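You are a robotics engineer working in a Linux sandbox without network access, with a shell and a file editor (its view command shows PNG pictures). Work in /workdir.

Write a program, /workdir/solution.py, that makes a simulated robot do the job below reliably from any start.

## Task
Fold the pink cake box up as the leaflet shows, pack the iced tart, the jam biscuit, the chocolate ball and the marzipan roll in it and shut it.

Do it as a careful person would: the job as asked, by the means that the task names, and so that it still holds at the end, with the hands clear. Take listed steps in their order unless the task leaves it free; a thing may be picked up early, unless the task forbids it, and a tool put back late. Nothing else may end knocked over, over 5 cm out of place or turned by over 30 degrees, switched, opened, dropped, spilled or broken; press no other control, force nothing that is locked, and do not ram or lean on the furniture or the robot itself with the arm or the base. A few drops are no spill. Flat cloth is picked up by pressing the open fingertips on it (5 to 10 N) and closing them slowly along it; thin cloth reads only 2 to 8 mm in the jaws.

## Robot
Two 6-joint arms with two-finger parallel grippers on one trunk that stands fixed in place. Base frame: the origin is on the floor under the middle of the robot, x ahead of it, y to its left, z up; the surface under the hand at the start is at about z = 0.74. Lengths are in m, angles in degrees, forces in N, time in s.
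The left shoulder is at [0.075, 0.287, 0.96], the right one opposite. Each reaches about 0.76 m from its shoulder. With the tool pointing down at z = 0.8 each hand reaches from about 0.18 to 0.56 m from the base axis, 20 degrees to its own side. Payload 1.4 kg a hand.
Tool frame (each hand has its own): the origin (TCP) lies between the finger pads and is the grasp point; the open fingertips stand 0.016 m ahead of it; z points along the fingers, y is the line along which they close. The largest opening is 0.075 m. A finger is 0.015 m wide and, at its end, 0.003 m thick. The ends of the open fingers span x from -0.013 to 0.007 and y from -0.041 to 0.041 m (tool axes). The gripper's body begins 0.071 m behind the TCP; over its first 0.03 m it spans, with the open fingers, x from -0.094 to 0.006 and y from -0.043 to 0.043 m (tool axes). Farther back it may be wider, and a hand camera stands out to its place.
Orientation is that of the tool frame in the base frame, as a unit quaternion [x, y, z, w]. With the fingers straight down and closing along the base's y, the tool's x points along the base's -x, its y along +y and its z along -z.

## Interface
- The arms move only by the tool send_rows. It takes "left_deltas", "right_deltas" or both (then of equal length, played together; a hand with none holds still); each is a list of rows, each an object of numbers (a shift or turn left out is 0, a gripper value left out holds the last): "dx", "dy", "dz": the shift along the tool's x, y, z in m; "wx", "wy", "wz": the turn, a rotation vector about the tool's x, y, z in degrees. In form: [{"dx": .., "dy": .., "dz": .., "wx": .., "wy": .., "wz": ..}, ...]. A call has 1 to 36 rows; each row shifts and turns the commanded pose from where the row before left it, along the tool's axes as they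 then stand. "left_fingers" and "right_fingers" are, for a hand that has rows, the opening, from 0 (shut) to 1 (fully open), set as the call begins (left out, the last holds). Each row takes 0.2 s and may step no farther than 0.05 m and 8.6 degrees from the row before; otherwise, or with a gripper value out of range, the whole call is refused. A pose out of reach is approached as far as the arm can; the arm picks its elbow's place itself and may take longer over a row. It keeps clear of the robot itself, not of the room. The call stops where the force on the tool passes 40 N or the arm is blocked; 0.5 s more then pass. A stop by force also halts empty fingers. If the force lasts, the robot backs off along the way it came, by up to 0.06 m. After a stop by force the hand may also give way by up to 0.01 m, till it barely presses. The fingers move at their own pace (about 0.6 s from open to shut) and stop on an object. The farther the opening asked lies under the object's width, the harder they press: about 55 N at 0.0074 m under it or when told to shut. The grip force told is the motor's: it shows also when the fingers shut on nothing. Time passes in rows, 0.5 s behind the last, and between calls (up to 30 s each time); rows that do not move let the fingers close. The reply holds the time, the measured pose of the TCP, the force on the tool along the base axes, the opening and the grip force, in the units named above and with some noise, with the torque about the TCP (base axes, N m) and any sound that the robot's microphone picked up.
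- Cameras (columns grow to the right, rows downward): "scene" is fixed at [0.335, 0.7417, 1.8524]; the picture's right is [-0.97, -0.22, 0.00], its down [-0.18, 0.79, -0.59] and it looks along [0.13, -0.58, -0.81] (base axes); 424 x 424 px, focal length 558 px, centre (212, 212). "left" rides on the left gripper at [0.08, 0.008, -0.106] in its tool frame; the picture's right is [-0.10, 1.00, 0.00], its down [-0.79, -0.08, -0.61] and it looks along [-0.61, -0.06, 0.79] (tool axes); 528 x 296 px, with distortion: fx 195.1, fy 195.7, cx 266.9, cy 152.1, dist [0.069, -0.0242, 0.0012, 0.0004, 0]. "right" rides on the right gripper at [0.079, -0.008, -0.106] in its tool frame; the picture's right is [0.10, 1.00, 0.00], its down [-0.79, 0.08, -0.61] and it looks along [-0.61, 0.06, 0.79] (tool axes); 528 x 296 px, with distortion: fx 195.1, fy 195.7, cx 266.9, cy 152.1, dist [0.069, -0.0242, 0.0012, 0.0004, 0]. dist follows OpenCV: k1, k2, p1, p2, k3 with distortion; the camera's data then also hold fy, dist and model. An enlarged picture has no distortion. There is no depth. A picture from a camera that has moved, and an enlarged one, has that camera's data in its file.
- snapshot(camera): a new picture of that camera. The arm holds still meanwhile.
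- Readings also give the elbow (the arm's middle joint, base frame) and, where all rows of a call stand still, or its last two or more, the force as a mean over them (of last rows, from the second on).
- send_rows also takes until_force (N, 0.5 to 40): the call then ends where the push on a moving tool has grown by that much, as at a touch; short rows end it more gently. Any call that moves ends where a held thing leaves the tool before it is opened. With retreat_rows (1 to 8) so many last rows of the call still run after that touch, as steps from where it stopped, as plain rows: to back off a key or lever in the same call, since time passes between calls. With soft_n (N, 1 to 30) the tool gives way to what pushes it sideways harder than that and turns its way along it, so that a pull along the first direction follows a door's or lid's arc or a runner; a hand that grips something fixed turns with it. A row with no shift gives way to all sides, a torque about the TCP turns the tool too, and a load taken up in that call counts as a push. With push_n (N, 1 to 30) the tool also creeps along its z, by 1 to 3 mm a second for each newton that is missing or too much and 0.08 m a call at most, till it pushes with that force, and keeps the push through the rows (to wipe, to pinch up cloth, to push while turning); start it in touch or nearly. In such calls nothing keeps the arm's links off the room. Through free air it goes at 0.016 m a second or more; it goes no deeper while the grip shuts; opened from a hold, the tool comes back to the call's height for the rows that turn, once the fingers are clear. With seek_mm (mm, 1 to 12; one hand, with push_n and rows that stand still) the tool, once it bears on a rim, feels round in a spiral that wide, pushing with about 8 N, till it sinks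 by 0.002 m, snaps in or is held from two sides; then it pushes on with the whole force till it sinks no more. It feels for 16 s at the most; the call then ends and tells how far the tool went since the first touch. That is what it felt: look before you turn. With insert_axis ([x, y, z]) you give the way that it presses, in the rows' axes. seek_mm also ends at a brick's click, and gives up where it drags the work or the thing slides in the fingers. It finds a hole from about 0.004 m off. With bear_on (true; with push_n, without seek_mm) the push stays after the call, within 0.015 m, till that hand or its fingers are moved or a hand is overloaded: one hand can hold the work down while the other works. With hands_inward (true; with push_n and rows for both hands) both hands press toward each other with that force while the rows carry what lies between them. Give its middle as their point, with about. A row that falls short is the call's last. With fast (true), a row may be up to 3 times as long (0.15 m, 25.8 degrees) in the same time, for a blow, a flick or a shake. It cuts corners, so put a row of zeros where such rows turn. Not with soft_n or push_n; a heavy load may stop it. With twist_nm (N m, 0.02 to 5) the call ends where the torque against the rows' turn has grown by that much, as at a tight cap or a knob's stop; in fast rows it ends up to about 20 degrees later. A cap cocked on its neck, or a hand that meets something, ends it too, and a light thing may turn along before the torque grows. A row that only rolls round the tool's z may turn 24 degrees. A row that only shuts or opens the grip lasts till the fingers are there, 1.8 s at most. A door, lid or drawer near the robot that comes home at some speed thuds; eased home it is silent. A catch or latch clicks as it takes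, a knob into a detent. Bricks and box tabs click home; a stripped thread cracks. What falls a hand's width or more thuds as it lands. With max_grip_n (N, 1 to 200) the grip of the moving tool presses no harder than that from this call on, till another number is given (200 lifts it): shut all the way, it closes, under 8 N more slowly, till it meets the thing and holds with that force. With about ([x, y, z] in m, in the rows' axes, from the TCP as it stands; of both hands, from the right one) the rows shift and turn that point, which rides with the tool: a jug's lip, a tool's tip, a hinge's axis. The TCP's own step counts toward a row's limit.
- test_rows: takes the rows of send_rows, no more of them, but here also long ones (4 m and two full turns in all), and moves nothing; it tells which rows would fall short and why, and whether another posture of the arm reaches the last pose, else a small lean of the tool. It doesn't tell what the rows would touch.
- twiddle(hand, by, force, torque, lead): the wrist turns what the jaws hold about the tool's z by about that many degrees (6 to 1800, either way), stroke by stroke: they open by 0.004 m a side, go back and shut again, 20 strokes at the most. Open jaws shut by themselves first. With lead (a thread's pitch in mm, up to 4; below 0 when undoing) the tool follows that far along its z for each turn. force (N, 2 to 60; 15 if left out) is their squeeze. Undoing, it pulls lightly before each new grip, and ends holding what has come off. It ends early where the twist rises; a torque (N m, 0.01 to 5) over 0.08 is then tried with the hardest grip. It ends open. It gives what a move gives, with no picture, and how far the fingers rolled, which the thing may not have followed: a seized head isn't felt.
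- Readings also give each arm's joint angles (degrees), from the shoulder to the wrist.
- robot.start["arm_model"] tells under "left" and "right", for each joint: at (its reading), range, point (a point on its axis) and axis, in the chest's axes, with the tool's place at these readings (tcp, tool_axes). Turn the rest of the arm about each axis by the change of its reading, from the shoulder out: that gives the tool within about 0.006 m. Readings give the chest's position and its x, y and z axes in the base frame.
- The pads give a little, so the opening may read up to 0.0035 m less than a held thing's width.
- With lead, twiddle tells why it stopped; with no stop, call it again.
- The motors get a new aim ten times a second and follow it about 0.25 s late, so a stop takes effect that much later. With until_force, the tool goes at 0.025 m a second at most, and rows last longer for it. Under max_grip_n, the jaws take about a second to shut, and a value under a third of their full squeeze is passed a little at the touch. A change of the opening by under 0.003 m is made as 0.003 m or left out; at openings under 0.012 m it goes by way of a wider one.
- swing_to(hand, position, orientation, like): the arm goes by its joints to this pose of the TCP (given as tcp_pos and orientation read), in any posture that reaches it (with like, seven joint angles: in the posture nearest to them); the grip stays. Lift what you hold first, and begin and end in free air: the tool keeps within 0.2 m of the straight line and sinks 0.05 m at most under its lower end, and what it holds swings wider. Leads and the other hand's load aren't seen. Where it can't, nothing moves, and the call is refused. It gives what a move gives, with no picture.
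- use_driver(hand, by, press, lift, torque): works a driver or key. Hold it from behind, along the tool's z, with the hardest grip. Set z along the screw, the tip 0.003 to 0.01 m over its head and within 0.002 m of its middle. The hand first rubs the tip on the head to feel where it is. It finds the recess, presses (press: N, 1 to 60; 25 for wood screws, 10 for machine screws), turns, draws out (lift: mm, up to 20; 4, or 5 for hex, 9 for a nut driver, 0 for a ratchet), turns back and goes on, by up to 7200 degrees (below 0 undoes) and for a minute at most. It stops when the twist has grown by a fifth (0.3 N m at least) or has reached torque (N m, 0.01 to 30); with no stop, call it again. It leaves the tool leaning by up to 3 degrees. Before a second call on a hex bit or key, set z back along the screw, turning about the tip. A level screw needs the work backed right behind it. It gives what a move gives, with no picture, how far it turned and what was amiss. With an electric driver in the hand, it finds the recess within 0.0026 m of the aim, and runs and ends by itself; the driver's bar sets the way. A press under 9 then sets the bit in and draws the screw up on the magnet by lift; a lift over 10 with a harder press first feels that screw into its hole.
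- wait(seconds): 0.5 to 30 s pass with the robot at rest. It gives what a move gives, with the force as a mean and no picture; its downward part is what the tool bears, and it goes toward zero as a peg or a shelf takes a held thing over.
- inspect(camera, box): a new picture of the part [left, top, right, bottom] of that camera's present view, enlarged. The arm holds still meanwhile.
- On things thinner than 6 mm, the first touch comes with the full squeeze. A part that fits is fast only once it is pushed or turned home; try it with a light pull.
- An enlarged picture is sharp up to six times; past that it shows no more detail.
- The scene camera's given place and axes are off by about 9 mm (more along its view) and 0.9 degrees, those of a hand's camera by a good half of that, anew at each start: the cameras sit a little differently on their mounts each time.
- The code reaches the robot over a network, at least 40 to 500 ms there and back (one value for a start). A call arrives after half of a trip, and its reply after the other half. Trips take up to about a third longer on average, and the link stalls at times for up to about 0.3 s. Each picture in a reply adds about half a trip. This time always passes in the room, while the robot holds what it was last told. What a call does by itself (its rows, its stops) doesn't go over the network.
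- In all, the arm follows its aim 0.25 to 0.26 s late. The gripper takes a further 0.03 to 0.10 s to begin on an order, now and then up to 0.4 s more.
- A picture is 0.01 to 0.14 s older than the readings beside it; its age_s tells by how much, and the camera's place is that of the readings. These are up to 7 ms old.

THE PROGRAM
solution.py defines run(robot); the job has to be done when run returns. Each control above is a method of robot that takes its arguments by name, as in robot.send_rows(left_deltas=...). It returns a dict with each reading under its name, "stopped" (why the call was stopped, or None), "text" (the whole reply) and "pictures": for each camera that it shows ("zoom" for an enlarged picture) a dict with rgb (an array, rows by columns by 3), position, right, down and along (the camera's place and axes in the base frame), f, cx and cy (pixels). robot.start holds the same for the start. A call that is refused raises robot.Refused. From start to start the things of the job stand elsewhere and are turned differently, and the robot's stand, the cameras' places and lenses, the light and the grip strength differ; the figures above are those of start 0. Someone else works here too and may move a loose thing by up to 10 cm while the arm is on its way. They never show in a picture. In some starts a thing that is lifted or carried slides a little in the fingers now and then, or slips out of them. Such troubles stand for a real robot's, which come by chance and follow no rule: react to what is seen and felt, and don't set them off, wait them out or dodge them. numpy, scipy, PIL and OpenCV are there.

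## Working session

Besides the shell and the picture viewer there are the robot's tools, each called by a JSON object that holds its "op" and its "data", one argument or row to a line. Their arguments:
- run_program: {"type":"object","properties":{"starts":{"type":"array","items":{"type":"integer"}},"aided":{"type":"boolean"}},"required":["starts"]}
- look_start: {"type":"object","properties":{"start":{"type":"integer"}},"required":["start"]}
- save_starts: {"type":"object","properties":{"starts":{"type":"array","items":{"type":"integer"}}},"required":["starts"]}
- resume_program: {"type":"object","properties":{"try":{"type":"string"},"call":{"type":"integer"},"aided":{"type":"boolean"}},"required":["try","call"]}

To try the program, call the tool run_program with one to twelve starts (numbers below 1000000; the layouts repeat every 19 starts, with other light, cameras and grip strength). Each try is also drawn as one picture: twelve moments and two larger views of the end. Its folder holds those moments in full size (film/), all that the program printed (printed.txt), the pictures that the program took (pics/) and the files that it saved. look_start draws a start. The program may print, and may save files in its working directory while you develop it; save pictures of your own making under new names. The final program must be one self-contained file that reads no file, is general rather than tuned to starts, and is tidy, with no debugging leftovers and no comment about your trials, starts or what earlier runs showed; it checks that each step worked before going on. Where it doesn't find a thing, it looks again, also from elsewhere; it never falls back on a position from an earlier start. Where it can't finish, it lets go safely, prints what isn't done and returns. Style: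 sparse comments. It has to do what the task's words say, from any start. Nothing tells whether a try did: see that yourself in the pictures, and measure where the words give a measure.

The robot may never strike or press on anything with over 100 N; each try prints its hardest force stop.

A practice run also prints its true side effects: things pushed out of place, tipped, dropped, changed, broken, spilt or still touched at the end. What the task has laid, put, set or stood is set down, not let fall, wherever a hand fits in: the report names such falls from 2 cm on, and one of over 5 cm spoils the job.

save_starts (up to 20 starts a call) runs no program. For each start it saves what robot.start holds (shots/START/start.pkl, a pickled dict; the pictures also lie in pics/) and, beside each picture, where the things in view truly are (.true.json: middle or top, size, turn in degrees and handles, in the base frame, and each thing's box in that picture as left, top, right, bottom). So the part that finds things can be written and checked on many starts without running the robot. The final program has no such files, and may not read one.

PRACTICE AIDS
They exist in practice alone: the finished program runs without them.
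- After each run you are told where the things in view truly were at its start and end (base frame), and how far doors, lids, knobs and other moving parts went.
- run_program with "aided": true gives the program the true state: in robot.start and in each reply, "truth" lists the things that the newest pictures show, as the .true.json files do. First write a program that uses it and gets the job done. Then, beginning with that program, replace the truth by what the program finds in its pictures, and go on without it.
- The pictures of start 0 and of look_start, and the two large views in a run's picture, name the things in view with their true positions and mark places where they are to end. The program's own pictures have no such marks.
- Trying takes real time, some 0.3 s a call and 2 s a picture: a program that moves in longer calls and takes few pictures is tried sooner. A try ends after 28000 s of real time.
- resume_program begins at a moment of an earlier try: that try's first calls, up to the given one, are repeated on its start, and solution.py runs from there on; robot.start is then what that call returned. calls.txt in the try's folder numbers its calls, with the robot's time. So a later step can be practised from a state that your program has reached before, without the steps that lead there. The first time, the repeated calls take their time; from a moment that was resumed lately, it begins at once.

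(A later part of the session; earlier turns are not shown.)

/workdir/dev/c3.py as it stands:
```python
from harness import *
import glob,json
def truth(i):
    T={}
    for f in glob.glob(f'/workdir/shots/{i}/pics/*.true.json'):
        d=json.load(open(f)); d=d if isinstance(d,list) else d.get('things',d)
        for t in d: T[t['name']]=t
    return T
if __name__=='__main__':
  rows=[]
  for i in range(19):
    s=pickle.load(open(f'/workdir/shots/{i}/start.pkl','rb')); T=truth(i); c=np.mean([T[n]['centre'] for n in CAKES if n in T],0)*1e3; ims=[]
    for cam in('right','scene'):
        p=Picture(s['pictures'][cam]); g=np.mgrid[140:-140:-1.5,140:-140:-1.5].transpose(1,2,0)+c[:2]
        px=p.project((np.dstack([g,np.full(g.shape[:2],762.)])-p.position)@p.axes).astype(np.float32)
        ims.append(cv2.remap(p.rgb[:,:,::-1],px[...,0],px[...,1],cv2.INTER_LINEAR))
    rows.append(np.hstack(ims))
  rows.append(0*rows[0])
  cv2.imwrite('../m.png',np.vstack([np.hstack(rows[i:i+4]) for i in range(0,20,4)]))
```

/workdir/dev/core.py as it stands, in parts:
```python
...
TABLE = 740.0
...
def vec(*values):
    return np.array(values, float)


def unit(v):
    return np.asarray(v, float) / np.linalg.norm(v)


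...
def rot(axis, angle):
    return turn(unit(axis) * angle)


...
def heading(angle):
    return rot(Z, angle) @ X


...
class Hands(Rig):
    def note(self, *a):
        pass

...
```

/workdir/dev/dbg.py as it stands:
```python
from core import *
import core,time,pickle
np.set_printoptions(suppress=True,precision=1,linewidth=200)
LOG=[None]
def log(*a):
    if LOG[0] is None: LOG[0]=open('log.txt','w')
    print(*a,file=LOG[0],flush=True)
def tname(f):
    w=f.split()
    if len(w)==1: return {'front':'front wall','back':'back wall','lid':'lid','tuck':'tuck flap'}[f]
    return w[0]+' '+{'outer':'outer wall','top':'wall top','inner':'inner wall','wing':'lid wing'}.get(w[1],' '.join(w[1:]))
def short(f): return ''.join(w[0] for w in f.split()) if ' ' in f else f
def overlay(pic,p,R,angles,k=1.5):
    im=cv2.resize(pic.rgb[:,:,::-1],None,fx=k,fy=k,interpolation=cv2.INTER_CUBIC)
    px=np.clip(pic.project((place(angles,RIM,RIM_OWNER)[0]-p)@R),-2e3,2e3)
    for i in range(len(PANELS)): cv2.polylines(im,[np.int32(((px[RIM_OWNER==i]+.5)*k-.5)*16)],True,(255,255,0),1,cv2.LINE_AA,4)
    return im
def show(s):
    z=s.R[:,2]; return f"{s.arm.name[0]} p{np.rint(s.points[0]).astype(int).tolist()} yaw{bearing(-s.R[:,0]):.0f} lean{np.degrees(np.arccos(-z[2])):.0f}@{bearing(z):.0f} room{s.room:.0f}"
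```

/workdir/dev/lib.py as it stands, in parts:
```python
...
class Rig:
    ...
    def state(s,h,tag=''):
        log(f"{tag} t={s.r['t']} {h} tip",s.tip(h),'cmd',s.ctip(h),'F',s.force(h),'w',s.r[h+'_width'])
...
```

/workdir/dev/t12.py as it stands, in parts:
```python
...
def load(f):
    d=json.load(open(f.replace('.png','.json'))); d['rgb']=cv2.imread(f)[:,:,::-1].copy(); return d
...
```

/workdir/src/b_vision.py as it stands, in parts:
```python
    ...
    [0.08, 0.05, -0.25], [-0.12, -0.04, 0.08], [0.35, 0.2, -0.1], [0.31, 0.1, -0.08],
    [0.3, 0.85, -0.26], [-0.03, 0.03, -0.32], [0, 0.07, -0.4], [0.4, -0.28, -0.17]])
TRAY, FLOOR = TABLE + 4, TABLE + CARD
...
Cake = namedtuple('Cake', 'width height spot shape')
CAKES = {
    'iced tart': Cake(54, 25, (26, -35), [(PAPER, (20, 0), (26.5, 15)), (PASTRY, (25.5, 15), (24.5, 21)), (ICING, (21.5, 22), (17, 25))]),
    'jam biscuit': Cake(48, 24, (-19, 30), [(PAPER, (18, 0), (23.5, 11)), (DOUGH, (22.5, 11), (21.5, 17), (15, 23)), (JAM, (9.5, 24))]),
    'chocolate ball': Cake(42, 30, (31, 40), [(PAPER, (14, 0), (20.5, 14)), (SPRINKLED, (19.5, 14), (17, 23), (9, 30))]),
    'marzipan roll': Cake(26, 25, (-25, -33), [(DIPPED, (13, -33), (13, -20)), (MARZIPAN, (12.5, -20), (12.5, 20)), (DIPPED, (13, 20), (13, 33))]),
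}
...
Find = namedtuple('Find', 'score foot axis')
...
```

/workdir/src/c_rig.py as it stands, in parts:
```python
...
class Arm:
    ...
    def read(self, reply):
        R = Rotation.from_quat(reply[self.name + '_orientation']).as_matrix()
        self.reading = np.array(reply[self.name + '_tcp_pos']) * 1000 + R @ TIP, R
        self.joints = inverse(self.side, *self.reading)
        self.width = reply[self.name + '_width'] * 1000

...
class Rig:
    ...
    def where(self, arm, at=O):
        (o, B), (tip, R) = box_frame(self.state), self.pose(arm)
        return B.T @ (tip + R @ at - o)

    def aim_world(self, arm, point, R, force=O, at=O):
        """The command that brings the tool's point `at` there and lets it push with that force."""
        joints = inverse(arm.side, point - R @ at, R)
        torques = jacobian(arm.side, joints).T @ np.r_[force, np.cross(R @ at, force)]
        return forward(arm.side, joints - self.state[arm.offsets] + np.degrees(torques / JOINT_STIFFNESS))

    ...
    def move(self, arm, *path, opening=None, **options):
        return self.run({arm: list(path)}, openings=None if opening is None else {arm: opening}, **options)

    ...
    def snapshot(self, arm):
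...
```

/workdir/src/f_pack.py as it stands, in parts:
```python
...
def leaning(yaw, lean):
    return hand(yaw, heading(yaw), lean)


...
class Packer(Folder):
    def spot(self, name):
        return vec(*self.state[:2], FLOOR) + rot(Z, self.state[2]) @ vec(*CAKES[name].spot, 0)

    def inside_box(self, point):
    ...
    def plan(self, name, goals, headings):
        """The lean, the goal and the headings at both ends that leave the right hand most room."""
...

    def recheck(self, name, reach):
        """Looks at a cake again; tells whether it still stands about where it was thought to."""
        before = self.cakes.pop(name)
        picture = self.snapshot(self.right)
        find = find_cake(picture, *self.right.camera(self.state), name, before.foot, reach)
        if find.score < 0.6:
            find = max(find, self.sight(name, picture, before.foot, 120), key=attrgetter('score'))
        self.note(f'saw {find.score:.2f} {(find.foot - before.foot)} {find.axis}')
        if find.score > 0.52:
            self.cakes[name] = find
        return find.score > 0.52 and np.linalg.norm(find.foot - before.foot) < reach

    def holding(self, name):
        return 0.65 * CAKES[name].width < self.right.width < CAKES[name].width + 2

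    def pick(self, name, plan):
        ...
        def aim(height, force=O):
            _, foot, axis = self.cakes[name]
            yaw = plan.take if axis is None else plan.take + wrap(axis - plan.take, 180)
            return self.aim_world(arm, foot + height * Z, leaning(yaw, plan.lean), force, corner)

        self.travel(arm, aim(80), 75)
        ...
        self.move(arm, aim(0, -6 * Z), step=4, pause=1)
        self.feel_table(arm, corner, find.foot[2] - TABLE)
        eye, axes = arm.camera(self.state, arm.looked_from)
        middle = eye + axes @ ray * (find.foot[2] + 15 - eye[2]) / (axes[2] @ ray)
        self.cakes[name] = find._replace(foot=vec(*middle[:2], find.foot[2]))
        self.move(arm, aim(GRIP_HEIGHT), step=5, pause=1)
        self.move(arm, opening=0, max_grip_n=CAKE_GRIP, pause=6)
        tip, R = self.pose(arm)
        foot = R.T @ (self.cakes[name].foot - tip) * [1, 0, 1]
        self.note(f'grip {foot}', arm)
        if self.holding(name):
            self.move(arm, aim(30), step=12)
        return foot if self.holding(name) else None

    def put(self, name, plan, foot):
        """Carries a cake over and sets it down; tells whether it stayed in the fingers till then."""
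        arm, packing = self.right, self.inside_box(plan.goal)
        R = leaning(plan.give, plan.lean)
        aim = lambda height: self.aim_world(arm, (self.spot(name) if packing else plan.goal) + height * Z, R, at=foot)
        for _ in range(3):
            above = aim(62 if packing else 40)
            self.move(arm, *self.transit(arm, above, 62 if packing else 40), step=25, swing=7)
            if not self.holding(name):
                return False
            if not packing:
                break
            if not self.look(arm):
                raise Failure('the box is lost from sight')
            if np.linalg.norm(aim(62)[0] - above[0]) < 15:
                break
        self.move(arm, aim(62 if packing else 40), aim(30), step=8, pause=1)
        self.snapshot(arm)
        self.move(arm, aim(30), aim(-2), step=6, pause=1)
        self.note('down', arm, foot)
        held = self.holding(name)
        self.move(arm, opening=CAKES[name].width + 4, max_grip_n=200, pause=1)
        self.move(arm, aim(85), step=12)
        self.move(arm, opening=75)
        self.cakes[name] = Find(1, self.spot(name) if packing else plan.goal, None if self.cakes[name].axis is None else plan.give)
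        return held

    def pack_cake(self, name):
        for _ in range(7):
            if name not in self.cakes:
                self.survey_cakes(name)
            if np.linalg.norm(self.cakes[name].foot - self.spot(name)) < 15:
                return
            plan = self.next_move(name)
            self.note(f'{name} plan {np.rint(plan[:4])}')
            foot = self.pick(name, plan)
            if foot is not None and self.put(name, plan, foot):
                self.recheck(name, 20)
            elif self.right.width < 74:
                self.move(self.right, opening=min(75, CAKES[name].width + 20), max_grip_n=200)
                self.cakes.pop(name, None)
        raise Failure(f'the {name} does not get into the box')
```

```bash
cd /workdir && cat dev/harness.py dev/build.py lg.sh; cat solution.py; ls dev runs | head -120
```

```text
from dbg import *
import traceback,os,copy
class Wrap:
    def __init__(s,robot): s._r=robot; s.start=robot.start; s.Refused=robot.Refused; s.n=0; s.truth={}; s.seen=[]; s.t=0; s.lastpics={}; s.eat(robot.start)
    def eat(s,r):
        if 'truth' in r:
            s.seen=[t['name'].replace('pink cake box ','') for t in r['truth']]
            for n,t in zip(s.seen,r['truth']): s.truth[n]=t
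        if 'right' in r.get('pictures',{}): s.lastpic=r['pictures']['right']
        s.lastpics.update(r.get('pictures',{}))
        s.t=r.get('t',s.t); return r
    def __getattr__(s,k):
        f=getattr(s._r,k)
        def g(**kw):
            s.n+=1; r=s.eat(f(**kw))
            if k not in('snapshot','inspect'):
                ex=[l[:210] for l in r['text'].split('\n') if not l.startswith(('left_','right_','t:','chest','left joints','right joints','stops so','stopped: None','stopped: no'))]
                if ex: log('  #',s.n,ex)
            return r
        return g
def dev(Base):
    class Dev(Base):
        verbose=True
        def note(s,tag,arm=None,at=O):
            if not s.verbose: return
            r=s.robot
            if arm is not None and r.truth and s.last!=r.n: r.snapshot(camera=arm.name)
            a=' '.join(f"{short(f)}={r.truth[tname(f)]['now']:.0f}({s.angle(f):.0f})" for f in FLAPS if tname(f) in r.seen and (abs(r.truth[tname(f)]['now'])>2 or abs(s.angle(f))>2) and not (abs(s.angle(f)-89)<2.5 and abs(r.truth[tname(f)]['now']-89.5)<3))
            b=r.truth.get('pink cake box')
            log(f'{r.n} {r.t:.0f}s {tag}',*([arm.name[0],s.where(arm,at),'f',s.push(arm),f'w{arm.width:.0f}',*(['e',arm.strain()] if s.errs else [])] if arm else []),'|',a,'|',*([np.array([b['centre'][0]*1e3,b['centre'][1]*1e3,wrap(b['yaw']+90)]).astype(int),f"tilt{b['tilt']}"*(b['tilt']>0)] if b else []),np.rint(s.state[BOX]).astype(int))
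        last=-1; errs=False; clicks=0
        def judge(s,arm,pic,*a):
            p0=s.where(arm); before=copy.deepcopy({k:v for k,v in s.__dict__.items() if k in('state','covariance','left','right','arms','fixed')})
            t0=time.process_time(); ok=Base.judge(s,arm,pic,*a); r=s.robot; s.last=r.n; d=np.linalg.norm(s.where(arm)-p0); b=s.best
            T={f:r.truth[tname(f)]['now'] for f in FLAPS if tname(f) in r.seen}
            off=[f"{short(f)}={T[f]:.0f}({s.angle(f):.0f})" for f in T if abs(T[f]-s.angle(f))>7]
            if not ok or d>10 or b.inliers<45 or b.spill>0.015 or b.surprise>30 or off: log(f'  look#{r.n} {arm.name[0]} ok={ok} shift {d:.0f} n{b.inliers} sp{b.spill:.3f} bare{b.bare:.2f} su{b.surprise:.0f} {time.process_time()-t0:.1f}s',*off)
            os.makedirs('ov',exist_ok=True); cv2.imwrite(f'ov/{r.n:03d}.jpg',overlay(pic,*s.view(arm,b.state),b.state[ANGLES]))
            pickle.dump((before,arm.name,r.lastpics[arm.name],a,T),open(f'ov/{r.n:03d}.pkl','wb'))
            return ok
        def snapshot(s,arm):
            s.pic=Base.snapshot(s,arm)
            if arm is s.right and s.step=='pack':
                T=s.robot.truth; s.shots.append(dict(n=s.robot.n,known=dict(s.cakes),state=s.state[:3].copy(),data=s.robot.lastpic,cam=arm.camera(s.state),pose=s.pose(arm),w=arm.width,truth={n:T[n] for n in CAKES if n in s.robot.seen},by=traceback.extract_stack()[-2].name))
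                pickle.dump(s.shots,open('cakes.pkl','wb'))
            return s.pic
        step=None
        def ck(s,name):
            d={k:v for k,v in s.__dict__.items() if k not in('robot','pic','sight','shots','best')}
            pickle.dump((d,s.robot.n,s.robot.truth),open(f'ck_{name}.pkl','wb')); log(f'== ck {name} call {s.robot.n} t {s.robot.t}')
        def film(s,size=450,p=None):
            c=s.scene0; d=(box_frame(s.state)[0]+[0,0,50] if p is None else p)-c.position; u,v=c.project(d@c.axes); r=c.focal[0]*size/2/(d@c.axes[:,2])
            u,v=np.clip([u,v],r,424-r); z=s.robot.inspect(camera='scene',box=[float(x) for x in(u-r,v-r,u+r,v+r)])['pictures']['zoom']
            os.makedirs('ov',exist_ok=True); cv2.imwrite(f'ov/{s.robot.n:03d}z.jpg',z['rgb'][:,:,::-1])
        def zoom(s,arm,at=O,r=45):
            p,A=arm.camera_mount(s.state); u,v=s.pic0.project((at-p)@A)
            u,v=np.clip(u,r,528-r),np.clip(v,r,296-r); z=s.robot.inspect(camera=arm.name,box=[float(x) for x in(u-r,v-r,u+r,v+r)])['pictures']['zoom']
            os.makedirs('ov',exist_ok=True); cv2.imwrite(f'ov/{s.robot.n:03d}h.jpg',z['rgb'][:,:,::-1])
        def peek(s,arm,point,r=30,flat=None):
            p,A=s.view(arm); u,v=s.pic0.project((point-p)@A)
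            u,v=np.clip(u,r,528-r),np.clip(v,r,296-r); z=s.robot.inspect(camera=arm.name,box=[float(x) for x in(u-r,v-r,u+r,v+r)])['pictures']['zoom']
            os.makedirs('ov',exist_ok=True); cv2.imwrite(f'ov/{s.robot.n:03d}p.jpg',z['rgb'][:,:,::-1])
            if flat:
                zp=Picture(z); wide=s.pic; A2=A@(wide.axes.T@zp.axes); k=12
                gu,gv=np.meshgrid(np.arange(-flat*k,flat*k)/k,np.arange(-15*k,15*k)/k)
                P=np.stack([point[0]+gu,point[1]-gv,0*gu+point[2]],-1); px=zp.project((P-p)@A2).astype(np.float32)
                im=cv2.remap(z['rgb'][:,:,::-1],px[...,0],px[...,1],cv2.INTER_LINEAR)
                for m in range(-14,15,2): cv2.line(im,(0,(15-m)*k),(10+10*(m%10==0),(15-m)*k),(255,0,0))
                for m in range(-flat,flat,2): cv2.line(im,((flat+m)*k,0),((flat+m)*k,10+10*(m%10==0)),(255,0,0))
                cv2.imwrite(f'ov/{s.robot.n:03d}f.jpg',im)
        pic0=Picture(pickle.load(open('/workdir/shots/0/start.pkl','rb'))['pictures']['left'])
    def make(robot,ck=None):
        w=Wrap(robot)
        if ck is None:
            g=Dev(w); g.scene0=Picture(robot.start['pictures']['scene']); return g
        g=Dev.__new__(Dev); d,w.n,w.truth=pickle.load(open(ck,'rb')); g.__dict__.update(d); g.robot=w
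        for a in g.arms:
            if not hasattr(a,'sent'): a.sent=a.command; a.sag=np.zeros(6); a.drag=np.zeros(6)
        return g
    return make
def guard(f):
    def run(robot):
        try: f(robot)
        except Exception: log(traceback.format_exc()[-700:])
    return run
def drive(robot,ck=None,until=None,cls=None):
    g=dev(cls or Job)(robot,ck); g.shots=[]
    first=0 if ck is None else Job.STEPS.index(os.path.basename(ck)[3:-4])+1
    for step in Job.STEPS[first:]:
        g.step=step
        try: getattr(g,step)()
        except Exception:
            log(traceback.format_exc()[-500:]); print('FAILED in',step); g.film(); return g
        if step=='pack' and g.robot.truth:
            T=g.robot.truth; b=T['pink cake box']; B=rot(Z,b['yaw']+90)
            log('  ',*[f"{n[:5]} {(np.array(T[n]['centre'])-b['centre'])*1e3@B} t{T[n]['tilt']}" for n in CAKES])
        g.ck(step)
        if step==until: break
    return g
import glob
open('/workdir/dev/core.py','w').write(''.join(open(f).read() for f in sorted(glob.glob('/workdir/src/*.py'))))
#!/bin/bash
# last N run logs
for d in $(ls /workdir/runs | tail -${1:-1}); do echo "=== $d"; cat /workdir/runs/$d/log.txt | cut -c1-${2:-260}; done
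import sys; sys.path.insert(0,'/workdir/dev')
from harness import *
@guard
def run(robot):
    drive(robot,'/workdir/runs/064_start0/ck_set_box.pkl')
dev:
__pycache__
b1.py
build.py
c1.py
c2.py
c3.py
c4.py
c5.py
c6.py
c7.py
c8.py
caps.npy
col1.pkl
colchk.py
colfit.py
colfit2.py
colfit3.py
colfit4.py
colfit5.py
core.py
d1.py
d10.py
d11.py
d12.py
d13.py
d14.py
d2.py
d3.py
d4.py
d5.py
d6.py
d7.py
d8.py
d9.py
dbg.py
design.py
dry.py
ev.py
harness.py
kin.py
lib.py
o2.py
old_fold.py
old_hands.py
ortho.py
p1.py
rp.py
sol_039.py
t1.py
t10.py
t11.py
t12.py
t2.py
t3.py
t4.py
t5.py
t6.py
t7.py
t8.py
t9.py
vis.py
viz.py
w1.py
w2.py
w3.py
w4.py
w5.py
w6.py
w7.py

runs:
002_start0
003_start0
004_start0
005_start0
006_start0
007_start0
008_start0
009_start0
010_start0
011_start0
012_start0
013_start0
014_start0
015_start0
016_start0
017_start0
017_start17
017_start7
018_start0
019_start0
020_start0
021_start0
021_start9
022_start0
023_start0
024_start0
025_start0
026_start0
027_start0
028_start0
029_start0
030_start0
031_start0
032_start0
033_start0
034_start0
035_start0
036_start0
037_start0
038_start0
039_start0
040_start0
040_start7
041_start0
042_start0
043_start0
044_start0
045_start0
```

```bash
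cd /workdir && cp -r src bak/src_066 && python3 - <<'E'
import re
p='src/b_vision.py'; s=open(p).read()
s=s.replace("[0.3, 0.85, -0.26], [-0.03","[0.05, 0.55, -0.18], [-0.03")
s=s.replace("Cake(48, 24, (-19, 30)","Cake(48, 24, (-19, 24)").replace("Cake(42, 30, (31, 40)","Cake(42, 30, (29, 42)").replace("Cake(26, 25, (-25, -33)","Cake(26, 25, (-25, -41)")
open(p,'w').write(s)
p='src/f_pack.py'; s=open(p).read()
s=s.replace("""            return self.aim_world(arm, foot + height * Z, leaning(yaw, plan.lean), force, corner)
""","""            R = leaning(yaw, plan.lean)
            return self.aim_world(arm, foot + heading(yaw) + (height - R[2] @ corner) * Z, R, force)
""")
s=s.replace("""        foot = R.T @ (self.cakes[name].foot - tip) * [1, 0, 1]
""","""        along, offset = unit(R[:, 0] * [1, 1, 0]), self.cakes[name].foot - tip
        foot = R.T @ (np.clip(offset @ along, -2, 4) * along + offset[2] * Z)
        self.note(f'offset {offset @ along:.1f} {offset @ R[:, 1]:.1f} {offset[2]:.1f}')
""")
s=s.replace("""        aim = lambda height: self.aim_world(arm, (self.spot(name) if packing else plan.goal) + height * Z, R, at=foot)
""","""        goal = lambda share=1: self.spot(name, share) if packing else plan.goal
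        aim = lambda height, share=1: self.aim_world(arm, goal(share) + height * Z, R, at=foot)
""")
s=s.replace("""        self.move(arm, aim(62 if packing else 40), aim(30), step=8, pause=1)
        self.snapshot(arm)
        self.move(arm, aim(30), aim(-2), step=6, pause=1)
        self.note('down', arm, foot)
        held = self.holding(name)
        self.move(arm, opening=CAKES[name].width + 4, max_grip_n=200, pause=1)
        self.move(arm, aim(85), step=12)
        self.move(arm, opening=75)
        self.cakes[name] = Find(1, self.spot(name) if packing else plan.goal, None if self.cakes[name].axis is None else plan.give)
        return held
""","""        self.move(arm, aim(62 if packing else 40), aim(30), step=8, pause=1)
        self.snapshot(arm)
        for share in (1, 0.85, 0.7):
            self.move(arm, aim(30, share), aim(-2, share), step=6, pause=1)
            self.note('down', arm, foot)
            if self.where(arm, foot)[2] < goal()[2] - TABLE + 5:
                break
        held = self.holding(name)
        self.move(arm, opening=CAKES[name].width + 4, max_grip_n=200, pause=1)
        self.move(arm, aim(85, share), step=12)
        self.move(arm, opening=75)
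        self.cakes[name] = Find(1, goal(share), None if self.cakes[name].axis is None else plan.give)
        return held
""")
s=s.replace("""    def spot(self, name):
        return vec(*self.state[:2], FLOOR) + rot(Z, self.state[2]) @ vec(*CAKES[name].spot, 0)
""","""    def spot(self, name, share=1):
        return vec(*self.state[:2], FLOOR) + share * rot(Z, self.state[2]) @ vec(*CAKES[name].spot, 0)
""")
s=s.replace("""    def recheck(self, name, reach):""","""    def recheck(self, name, reach, sure=0.6):""")
s=s.replace("""        if find.score < 0.6:
            find = max""","""        if find.score < sure:
            find = max""")
s=s.replace("""        if find.score > 0.52:
            self.cakes[name] = find
        return find.score > 0.52 and np.linalg.norm(find.foot - before.foot) < reach
""","""        if find.score < min(sure, 0.52):
            return False
        self.cakes[name] = find
        return np.linalg.norm(find.foot - before.foot) < reach
""")
s=s.replace("self.recheck(name, 20)","self.recheck(name, 14, 0.3)")
s=s.replace("self.cakes[name].foot - self.spot(name)) < 15","self.cakes[name].foot - self.spot(name)) < 21")
open(p,'w').write(s)
E
python3 dev/build.py && cat dev/c4.py | head -30 && cat dev/dbg.py | head -40
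```

```text
from c3 import *
import sys
def own(p,w=75,mount=None):
    global M
    p.hide([(h-M[0])@M[1] for h in hand_hulls(w)],5); return p
s=pickle.load(open('/workdir/shots/0/start.pkl','rb')); M=Arm('right',s).mount
def starts():
    for i in range(19):
        s=pickle.load(open(f'/workdir/shots/{i}/start.pkl','rb')); p=own(Picture(s['pictures']['right'])); yield i,p,p.position,p.axes,truth(i)
def closeups(run):
    for k,s in enumerate(pickle.load(open(f'/workdir/runs/{run}/cakes.pkl','rb'))):
        yield k,own(Picture(s['data']),s['w']),*s['cam'],s['truth'],s
if __name__=='__main__':
  for i,p,e,A,T in starts():
    out=''; t=time.process_time()
    for n in CAKES:
        f=find_cake(p,e,A,n,vec(430,-210,744),240); c=np.array(T[n]['centre'])*1e3
        px=p.project((c-e)@A); vis=p.holds(px,8) and not p.lookup(p.hidden,px); d=np.linalg.norm((f.foot-c)[:2])
        out+=f" | {'v' if vis else '-'} {f.score:.2f} {d:3.0f}"+('!' if vis and d>40 else ' ')+(f" {wrap(f.axis-T[n]['yaw']-90,180):.0f}" if 'roll' in n else '')
    print(f'{i:2d}',out,f'{time.process_time()-t:.1f}s')
from core import *
import core,time,pickle
np.set_printoptions(suppress=True,precision=1,linewidth=200)
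LOG=[None]
def log(*a):
    if LOG[0] is None: LOG[0]=open('log.txt','w')
    print(*a,file=LOG[0],flush=True)
def tname(f):
    w=f.split()
    if len(w)==1: return {'front':'front wall','back':'back wall','lid':'lid','tuck':'tuck flap'}[f]
    return w[0]+' '+{'outer':'outer wall','top':'wall top','inner':'inner wall','wing':'lid wing'}.get(w[1],' '.join(w[1:]))
def short(f): return ''.join(w[0] for w in f.split()) if ' ' in f else f
def overlay(pic,p,R,angles,k=1.5):
    im=cv2.resize(pic.rgb[:,:,::-1],None,fx=k,fy=k,interpolation=cv2.INTER_CUBIC)
    px=np.clip(pic.project((place(angles,RIM,RIM_OWNER)[0]-p)@R),-2e3,2e3)
    for i in range(len(PANELS)): cv2.polylines(im,[np.int32(((px[RIM_OWNER==i]+.5)*k-.5)*16)],True,(255,255,0),1,cv2.LINE_AA,4)
    return im
def show(s):
    z=s.R[:,2]; return f"{s.arm.name[0]} p{np.rint(s.points[0]).astype(int).tolist()} yaw{bearing(-s.R[:,0]):.0f} lean{np.degrees(np.arccos(-z[2])):.0f}@{bearing(z):.0f} room{s.room:.0f}"
```

```bash
cd /workdir/dev && python3 c4.py
```

```text
 0  | v 0.84  12  | v 0.67  17  | v 0.73  13  | v 0.70  12  0 1.4s
 1  | - 0.55 161  | v 0.83  21  | v 0.84  35  | v 0.84  28  -1 1.5s
 2  | v 0.79  13  | v 0.81  11  | - 0.64  95  | v 0.63  19  3 1.4s
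 3  | v 0.69  10  | v 0.86   7  | v 0.87   9  | v 0.92  10  -2 1.4s
 4  | v 0.69  17  | v 0.79  18  | v 0.53   8  | v 0.75  13  2 1.4s
 5  | - 0.56 138  | v 0.69  15  | v 0.73  23  | v 0.68  19  1 1.4s
 6  | v 0.84   6  | v 0.84   7  | v 0.58   9  | - 0.62   2  -3 1.4s
 7  | v 0.74   8  | v 0.81   8  | - 0.37  94  | - 0.45 407  -36 1.4s
 8  | v 0.72   9  | v 0.79  11  | v 0.60  12  | v 0.80   8  -1 1.4s
 9  | - 0.41 466  | v 0.82  19  | - 0.43  73  | v 0.78  34  -4 1.4s
10  | v 0.70  11  | v 0.78  13  | v 0.73  14  | v 0.74  17  -4 1.4s
11  | - 0.55 172  | - 0.44 350  | - 0.40 161  | v 0.76  56! 0 1.4s
12  | - 0.67   9  | v 0.86  15  | v 0.81   7  | v 0.83  21  -1 1.4s
13  | v 0.90  25  | - 0.39 165  | v 0.78  15  | - 0.41 332  -78 1.4s
14  | v 0.81  12  | v 0.80  15  | v 0.68  19  | v 0.77  18  -2 1.4s
15  | v 0.84   8  | v 0.85   9  | v 0.71  17  | v 0.81  16  -6 1.4s
16  | v 0.84  12  | v 0.84  16  | v 0.78  28  | v 0.71  23  0 1.4s
17  | v 0.82  21  | v 0.81  19  | v 0.71  34  | v 0.78  30  -6 1.4s
18  | - 0.54  63  | v 0.83  35  | - 0.42 266  | v 0.45 141! -54 1.4s
```

{"op": "resume_program", "data": {
  "try": "064_start0",
  "call": 330,
  "aided": true
}}

```text
start 0: the program ran to its end; ended at 875 s after 189 calls; force stops 0; side effects: none; picture: runs/067_start0/film.png
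truly, at the start (base frame, m): pink cake box middle [0.407, 0.15, 0.741], turned -84.0 degrees; iced tart middle [0.486, -0.153, 0.756], turned -41.0 degrees; pink cake box inside top [0.411, 0.15, 0.742], turned -84.0 degrees; jam biscuit middle [0.558, -0.216, 0.756], turned -41.0 degrees; chocolate ball middle [0.407, -0.244, 0.759], turned -41.0 degrees; marzipan roll middle [0.48, -0.307, 0.756], turned -35.0 degrees; cake sheet middle [0.483, -0.23, 0.744], turned -41.0 degrees; pink cake box front wall middle [0.323, 0.141, 0.741], turned to 0.0 degrees (shut 90.0, open 0.0); pink cake box right front ear middle [0.337, 0.028, 0.741], turned to -0.0 degrees (shut 90.0, open 0.0); pink cake box left front ear middle [0.312, 0.254, 0.741], turned to -0.0 degrees (shut 90.0, open 0.0); pink cake box right inner wall middle [0.426, -0.022, 0.741], turned to 0.0 degrees (shut 90.0, open 0.0); pink cake box right outer wall middle [0.42, 0.034, 0.741], turned to -0.0 degrees (shut 90.0, open 0.0); pink cake box right wall top middle [0.423, 0.005, 0.741], turned to 0.0 degrees (shut 90.0, open 0.0); pink cake box left outer wall middle [0.394, 0.266, 0.741], turned to -0.0 degrees (shut 90.0, open 0.0); pink cake box left wall top middle [0.391, 0.294, 0.741], turned to 0.0 degrees (shut 90.0, open 0.0); pink cake box back wall middle [0.491, 0.159, 0.741], turned to -0.0 degrees (shut 90.0, open 0.0)
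truly, at the end (base frame, m): cake sheet middle [0.483, -0.23, 0.744], turned -41.0 degrees; pink cake box left wall top middle [0.337, 0.215, 0.793], turned to 86.9 degrees (shut 90.0, open 0.0); pink cake box left outer wall middle [0.337, 0.217, 0.767], turned to 89.5 degrees (shut 90.0, open 0.0); pink cake box left inner wall middle [0.338, 0.212, 0.768], turned to 92.3 degrees (shut 90.0, open 0.0); pink cake box left lid wing middle [0.337, 0.209, 0.771], turned to 88.9 degrees (shut 90.0, open 0.0); pink cake box lid middle [0.359, 0.129, 0.79], turned to 91.3 degrees (shut 90.0, open 0.0); pink cake box back wall middle [0.415, 0.143, 0.767], turned to 91.5 degrees (shut 90.0, open 0.0); pink cake box right wall top middle [0.381, 0.043, 0.793], turned to 88.4 degrees (shut 90.0, open 0.0); pink cake box front wall middle [0.302, 0.114, 0.767], turned to 89.4 degrees (shut 90.0, open 0.0); pink cake box right outer wall middle [0.382, 0.041, 0.767], turned to 89.5 degrees (shut 90.0, open 0.0); pink cake box right inner wall middle [0.38, 0.046, 0.768], turned to 90.8 degrees (shut 90.0, open 0.0); pink cake box right lid wing middle [0.378, 0.049, 0.771], turned to 91.1 degrees (shut 90.0, open 0.0)
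truly, parts that move: pink cake box front wall turns from 90 (shut) to 0 (open) degrees: 0 at the start, 0 to 89.6 on the way, 89.4 at the end; pink cake box right front ear turns from 90 (shut) to 0 (open) degrees: -0 at the start, -0 to 89.5 on the way, 89.5 at the end; pink cake box left front ear turns from 90 (shut) to 0 (open) degrees: -0 at the start, -0 to 89.5 on the way, 89.5 at the end; pink cake box right inner wall turns from 90 (shut) to 0 (open) degrees: 0 at the start, 0 to 90.8 on the way, 90.8 at the end; pink cake box right outer wall turns from 90 (shut) to 0 (open) degrees: -0 at the start, -0 to 89.5 on the way, 89.5 at the end; pink cake box right wall top turns from 90 (shut) to 0 (open) degrees: 0 at the start, 0 to 88.6 on the way, 88.4 at the end; pink cake box left outer wall turns from 90 (shut) to 0 (open) degrees: -0 at the start, -0 to 89.5 on the way, 89.5 at the end; pink cake box left wall top turns from 90 (shut) to 0 (open) degrees: 0 at the start, 0 to 87 on the way, 86.9 at the end
```

```bash
cd /workdir && grep -v -e goal -e touch -e held runs/067_start0/log.txt | cut -d'|' -f1 | cut -c1-170; cat runs/067_start0/printed.txt | tail -5
```

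```text
332 572s iced tart plan [12. 24.  0. 38.] 
334 581s saw 0.86 [3.8 3.  0. ] None 
336 582s saw 0.86 [-1.5  1.5  0. ] None 
340 593s offset 3.5 1.1 -7.7 
341 593s grip [6.3 0.  5.6] r [ -46.7 -325.1   11.7] f [ 0.5  0.2 -0.9] w44 
348 604s down r [ 27.2 -33.9   0.6] f [ 0.4 -0.  -0.6] w44 
352 609s saw 0.90 [-0.7  1.5  0. ] None 
352 609s jam biscuit plan [13. 20. 10. 48.] 
354 614s saw 0.77 [3.7 1.5 0. ] None 
356 615s saw 0.70 [-1.5  0.7  0. ] None 
360 627s offset 1.0 -0.6 -7.1 
361 627s grip [ 3.4 -0.   6.3] r [ -34.7 -413.    11.1] f [ 0.2 -0.2 -0.7] w41 
368 639s down r [-17.8  24.7   3.9] f [ 0.8  0.2 -1.9] w37 
372 644s saw 0.58 [3.8 5.3 0. ] None 
372 644s chocolate ball plan [12. 28. 70. 38.] 
374 649s saw 0.77 [ 0. -6.  0.] None 
376 651s saw 0.76 [ 0.  -2.3  0. ] None 
380 662s offset 5.2 5.5 -11.4 
381 662s grip [8.9 0.  8.1] r [-174.9 -352.7   15.4] f [ 1.  -0.  -3.4] w32 
388 674s down r [29.8 42.2  4.7] f [ 1.4  0.4 -2.1] w32 
392 679s saw 0.49 [9.  8.3 0. ] None 
392 679s marzipan roll plan [ 13.  20.  56. 128.] 
394 684s saw 0.71 [-0.8 -4.5  0. ] 56.5 
396 686s saw 0.71 [-1.5 -2.2  0. ] 55.0 
400 697s offset 3.2 1.4 -6.7 
401 697s grip [5.3 0.  5.1] r [-153.5 -439.9   10.7] f [-0.3 -0.  -0.2] w21 
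408 708s down r [-24.2 -40.3   1.9] f [ 0.5  0.1 -1.3] w21 
412 713s saw 0.74 [-3.7  4.5  0. ] 127.0 
   iced  [ 27.3 -32.5  13. ] t0 jam b [-16.1  25.9  13. ] t0 choco [37.6 43.3 16. ] t0 marzi [-24.3 -41.6  13. ] t0
== ck pack call 413 t 718.7
415 725s hover l [102.6 156.7 109. ] f [ 0. -0. -0.] w75 
418 729s clamped l [100.7  71.8  91.4] f [-1.9  2.9  2.5] w1 
  look#421 r ok=True shift 15 n196 sp0.000 bare0.06 su4 0.0s
421 736s hover r [   9.4 -146.5  157.4] f [-0.  0. -0.] w74 
425 742s gripped r [ 68.7 -48.2 186.6] f [-0.2 -0.8  0.6] w1 
427 747s swung r [ 74.9 -51.1 161.2] f [ 0.1  1.5 -0.7] w1 
434 760s rest r [  19.1 -113.2  198.5] f [ 2.3  2.2 -2.3] w75 
436 764s hover r [  62.1 -152.7  143.7] f [ 0.  0. -0.] w75 
460 790s rest r [   7.8 -134.6  158.1] f [ 0.  0. -0.] w75 
== ck crease_lid call 460 t 789.8
463 796s hover r [  3.6 -23.  221. ] f [ 0.  0. -0.] w75 
465 797s above r [ 14.9 -25.7 182.9] f [-0.2 -0.2  0.2] w40 
467 799s down -10 r [ 20.1 -27.1 167.7] f [ 0.2  0.2 -1.3] w40 
469 801s down 5 r [ 18.9 -27.6 148. ] f [ 1.1  0.4 -1.6] w40 
471 802s down 20 r [ 22.8 -27.3 134.3] f [ 1.1  0.5 -1.7] w40 
473 806s squeezed r [ 30.2 -27.2 135.9] f [-0.4 -0.3 -0.9] w5 
475 807s clamped r [ 31.9 -27.3 136.8] f [0.1 0.5 0.3] w4 
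== ck hand_over_lid call 478 t 812.4
  look#480 l ok=True shift 8 n133 sp0.000 bare0.25 su2 0.0s lw=13(0)
480 814s hover l [ 59.4 150.8 158.2] f [0. 0. 0.] w75 
494 829s guided l [-20.2  77.6  66.6] f [-0.  -1.4  0.1] w0 
497 832s lowered r [-22.5 -26.   88.4] f [-2.3 -2.2  0. ] w4 
  look#499 l ok=True shift 10 n237 sp0.000 bare0.01 su3 0.0s
499 837s hover l [-17.8  38.3 150.8] f [ 0. -0. -0.] w75 
502 840s on lid l [-12.9  41.9  88.2] f [ 0.6 -0.7 -2.7] w0 
506 845s right off r [-96.  -59.2 111.1] f [-3.8 -3.2  1.3] w40 
508 847s 85 l [-21.6  41.7  57.8] f [-0.2 -0.  -1.3] w0 
510 849s 90 l [-24.   44.1  49.1] f [-0.2  0.  -4.2] w0 
514 862s up l [ -2.6  39.5 103.3] f [ 0.4 -0.4 -1.3] w0 
  look#517 l ok=True shift 2 n280 sp0.000 bare0.02 su3 0.0s tuck=104(95)
517 866s end l [-58.6  59.9 169.6] f [-0. -0.  0.] w75 
== ck close_lid call 519 t 874.6
```

View /workdir/runs/067_start0/film.png

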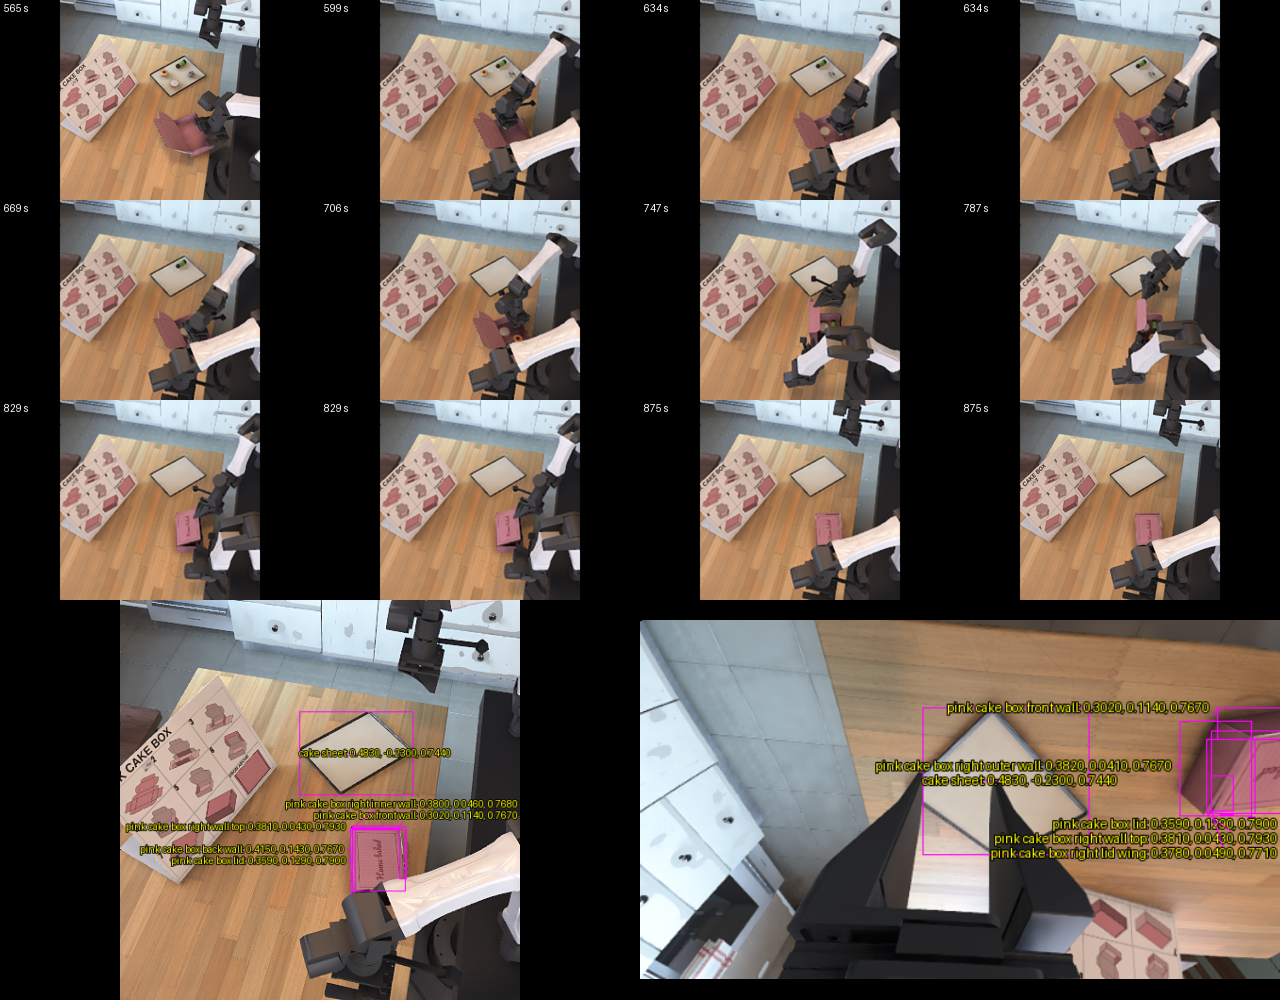

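```bash
cd /workdir && sed -n '/ck pack/,$p' runs/067_start0/log.txt | grep -v goal | awk -F'|' '{split($1,a," "); print a[1],a[2],a[3],a[4],"|",$2,"|",$3}' | cut -c1-150; ls runs/067_start0 runs/067_start0/film; python3 - <<'E'
import pickle,sys
sys.path.insert(0,'/workdir/dev')
from harness import *
d,n,T=pickle.load(open('/workdir/runs/067_start0/ck_close_lid.pkl','rb'))
print(T['tuck flap']); print(T['lid']); print(T['pink cake box'])
E
```

```text
== ck pack call |  | 
415 725s hover l |  lid=-43(-44) lw=42(46)  |  [338 138  35]  [333 143  38]
418 729s clamped l |  lid=-44(-44) lw=2(0)  |  [339 137  34]  [333 143  38]
look#421 r ok=True shift |  | 
421 736s hover r |  lid=-6(-4)  |  [355 135  12] tilt1 [348 141  13]
425 742s gripped r |  lid=-6(-4)  |  [354 135  12] tilt1 [348 141  13]
427 747s swung r |  lid=-20(-4) tuck=104(2)  |  [355 132  12] tilt1 [348 141  13]
429 754s held r |  lid=-20(-4) tuck=104(2)  |  [356 132  12] tilt1 [348 141  13]
434 760s rest r |  lid=-6(-5) tuck=60(60)  |  [356 131  12] tilt1 [348 141  13]
436 764s hover r |  lid=-6(-6) tuck=60(61)  |  [356 131  12] tilt1 [348 137  14]
454 784s held r |  lid=-6(-6) tuck=60(61) rw=154(-0)  |  [352 130  12]  [348 137  14]
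460 790s rest r |  lid=-6(-6) tuck=60(60) rw=91(95)  |  [352 130  12] tilt1 [346 134  13]
== ck crease_lid call |  | 
463 796s hover r |  lid=14(15) tuck=60(61) rw=91(95)  |  [351 124  12] tilt1 [342 128  14]
465 797s above r |  lid=14(15) tuck=60(61) rw=91(95)  |  [351 124  12] tilt1 [342 128  14]
467 799s down -10 |  lid=14(15) tuck=81(61) rw=91(95)  |  [351 124  12] tilt1 [342 128  14]
469 801s down 5 |  lid=15(15) tuck=111(61) rw=91(95)  |  [351 124  13] tilt1 [342 128  14]
471 802s down 20 |  lid=15(15) tuck=130(61) rw=91(95)  |  [351 124  13] tilt1 [342 128  14]
473 806s squeezed r |  lid=16(15) tuck=172(61) rw=91(95)  |  [350 125  12] tilt1 [342 128  14]
475 807s clamped r |  lid=16(15) tuck=172(175) rw=91(95)  |  [350 124  12] tilt1 [342 128  14]
== ck hand_over_lid call |  | 
look#480 l ok=True shift |  | 
480 814s hover l |  tuck=172(175) lw=13(0) rw=91(95)  |  [351 124  12]  [347 133  14]
494 829s guided l |  lid=57(54) tuck=172(175) lw=111(0) rw=91(95)  |  [359 129  13]  [347 133  14]
497 832s lowered r |  lid=63(60) tuck=172(175) rw=91(95)  |  [359 129  14]  [347 133  14]
look#499 l ok=True shift |  | 
499 837s hover l |  front=90(92) back=91(92) lid=63(63) tuck=172(175) rw=91(95)  |  [359 129  14]  [357 137  15]
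502 840s on lid |  front=90(92) lid=64(63) tuck=172(175) rw=91(95)  |  [359 129  14]  [357 137  15]
506 845s right off |  front=90(92) back=91(92) lid=64(63) tuck=104(175) rw=91(95)  |  [360 129  14]  [357 137  15]
508 847s 85 l |  front=90(92) back=92(92) lid=86(63) tuck=103(175)  |  [360 129  14]  [357 137  15]
510 849s 90 l |  front=89(92) back=92(92) lid=91(63) tuck=104(175)  |  [359 129  14]  [357 137  15]
512 858s held l |  front=89(92) back=92(92) lid=92(63) tuck=104(175)  |  [359 129  14]  [357 137  15]
514 862s up l |  front=89(92) back=92(92) lid=91(63) tuck=104(175)  |  [359 129  14]  [357 137  15]
look#517 l ok=True shift |  | 
517 866s end l |  tuck=104(95)  |  [359 129  14]  [357 137  15]
== ck close_lid call |  | 
runs/067_start0:
cakes.pkl
calls.txt
ck_close_lid.pkl
ck_crease_lid.pkl
ck_hand_over_lid.pkl
ck_pack.pkl
film
film.png
log.txt
ov
pics
printed.txt
solution.py

runs/067_start0/film:
00_565s.png
01_599s.png
02_634s.png
03_634s.png
04_669s.png
05_706s.png
06_747s.png
07_787s.png
08_829s.png
09_829s.png
10_875s.png
11_875s.png
{'name': 'pink cake box tuck flap', 'centre': [0.31, 0.116, 0.765], 'handles': [[0.314, 0.117, 0.751]], 'moves': 'turns', 'axis': [0.25, -0.97, 0.0], 'pivot': [0.304, 0.115, 0.788], 'now': 103.6, 'shut_open': [90.0, 0.0]}
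{'name': 'pink cake box lid', 'centre': [0.359, 0.129, 0.79], 'moves': 'turns', 'axis': [0.25, -0.97, 0.0], 'pivot': [0.415, 0.143, 0.793], 'now': 91.3, 'shut_open': [90.0, 0.0]}
{'name': 'pink cake box', 'centre': [0.359, 0.129, 0.741], 'size': [0.181, 0.117, 0.002], 'yaw': -76.0, 'tilt': 0, 'foot_top_z': [0.74, 0.742]}
```

```bash
cd /workdir && sed -n '/ck hand_over/,/guided/p' runs/067_start0/log.txt | cut -c1-200 | sed 's/tuck=172(175)//; s/rw=91(95)//'; cat dev/dry.py | head -60
```

```text
== ck hand_over_lid call 478 t 812.4
  look#480 l ok=True shift 8 n133 sp0.000 bare0.25 su2 0.0s lw=13(0)
480 814s hover l [ 59.4 150.8 158.2] f [0. 0. 0.] w75 |  lw=13(0)  | [351 124  12]  [347 133  14]
484 819s goal 24 lag -3 dr 2 push [0.  0.  0.5] l [ 46.5 112.8 120.7] f [ 0.7 -1.5 -0.4] w0 |  lw=27(0)  | [351 124  12]  [347 133  14]
486 821s goal 48 lag -3 dr 0 push [ 0.  -0.2  0.9] l [ 35.5 105.9 122.3] f [-0.2 -1.4 -0.3] w0 |  lw=47(0)  | [351 124  13]  [347 133  14]
488 822s goal 72 lag -0 dr -2 push [ 0.  -0.2  1.3] l [ 29.2  97.  122.1] f [ 0.1 -3.1 -1.2] w0 |  lw=66(0)  | [351 124  13]  [347 133  14]
490 823s goal 96 lag -4 dr -2 push [ 0.  -0.   1.7] l [ 25.5  83.6 121.5] f [ 0.1 -2.1 -0.4] w0 |  lw=90(0)  | [351 124  13]  [347 133  14]
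492 824s goal 106 lag -4 dr -2 push [0.  0.1 1.5] l [ 25.9  78.6 121.5] f [ 1.2 -3.1 -0.9] w0 |  lw=100(0)  | [351 124  13]  [347 133  14]
494 829s guided l [-20.2  77.6  66.6] f [-0.  -1.4  0.1] w0 | lid=57(54)  lw=111(0)  | [359 129  13]  [347 133  14]
from design import *
class Dry(Job if "Job" in globals() else Closer):
    "perfect robot; reports margins between notes"
    def __init__(s,x,y,yaw,**k):
        Folder.__init__(s,Fake()); s.state[:3]=x,y,yaw; s.far=640; s.reset(); s.out=[]; s.skip=[]
        for f in FLAPS:
            if short(f) in k: s.expect(f,k[short(f)],1)
    def reset(s): s.m=dict(j=(99,''),q3=0,body=99,gap=199,card=(99,''))
    def jm(s,arm,q):
        m=np.minimum(q-JOINT_RANGE[:,0],JOINT_RANGE[:,1]-q); s.m['j']=min(s.m['j'],(round(m.min()),f'{arm.name[0]}J{m.argmin()+1}'))
    def aim_world(s,arm,point,R,force=O,at=O):
        q=inverse(arm.side,point-R@at,R); s.jm(arm,q); e=np.linalg.norm(forward(arm.side,q)[0]-point+R@at)
        if e>1: s.m['j']=min(s.m['j'],(-18-round(e),arm.name[0]+'R'))
        if np.any(force):
            t=jacobian(arm.side,q).T@np.r_[force,np.cross(R@at,force)]; s.jm(arm,q+np.degrees(t/JOINT_STIFFNESS))
        return point-R@at,R
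    def run(s,paths,step=25,swing=7.5,openings=None,pause=0,**o):
        for arm,w in (openings or {}).items(): arm.width=max(w,1)
        for arm,path in paths.items():
            other=s.right if arm is s.left else s.left; ob=arm_balls(other.side,other.joints)[None]
            o_,B=box_frame(s.state); P=np.r_[RIM,FACE]; Ow=np.r_[RIM_OWNER,FACE_OWNER]
            pts=place(s.state[ANGLES],P,Ow)[0]; names=np.array([short(n) for n in PANELS])[Ow]
            keep=(pts[:,2]>4)&~np.isin(names,s.skip); pts=pts[keep]@B.T+o_; names=names[keep]
            for a,b in zip([arm.command]+path,path):
                for _,(tip,R) in rows_between(a,b,15,8):
                    q=inverse(arm.side,tip,R); s.jm(arm,q); s.m['q3']=max(s.m['q3'],round(q[2])); bl=arm_balls(arm.side,q)
                    s.m['body']=min(s.m['body'],round(np.min(bl[3:,0]-BALL_RADII[3:]-np.where(bl[3:,2]-BALL_RADII[3:]<905,168,125))))
                    s.m['gap']=min(s.m['gap'],round(gap(bl[None],ob)))
                    if len(pts):
                        d=np.minimum(hand_distance((pts-tip)@R,arm.width),(cdist(pts,bl[:8])-BALL_RADII[:8]).min(1)); s.m['card']=min(s.m['card'],(round(d.min()),str(names[d.argmin()])))
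                    s.m['card']=min(s.m['card'],(round(card(np.zeros((0,3)),tip-TABLE*Z,R,0)),'table'))
            if path: arm.command=arm.reading=path[-1]; arm.joints=inverse(arm.side,*arm.command)
        return True
    def wait(s,t): pass
    def feel_table(s,*a): pass
    def pose(s,arm): return arm.command
    def look(s,arm,flap=None,angles=(None,),doubt=5):
        if flap: s.expect(flap,angles[0],1)
        return True
    def note(s,tag,*a):
        m=s.m; s.out.append((tag,m)); s.reset()
    def report(s,each=True):
        f=lambda m:f"{m['j'][1]}:{m['j'][0]} q3:{m['q3']} b{m['body']} gap{m['gap']} {m['card'][1]}:{m['card'][0]}"
        if each: r=' | '.join(f'{t}: {f(m)}' for t,m in s.out)
        else:
            ms=[m for _,m in s.out]; r=f({k:(max if k=='q3' else min)(m[k] for m in ms) for k in ms[0]})
        s.out=[]; return r
```

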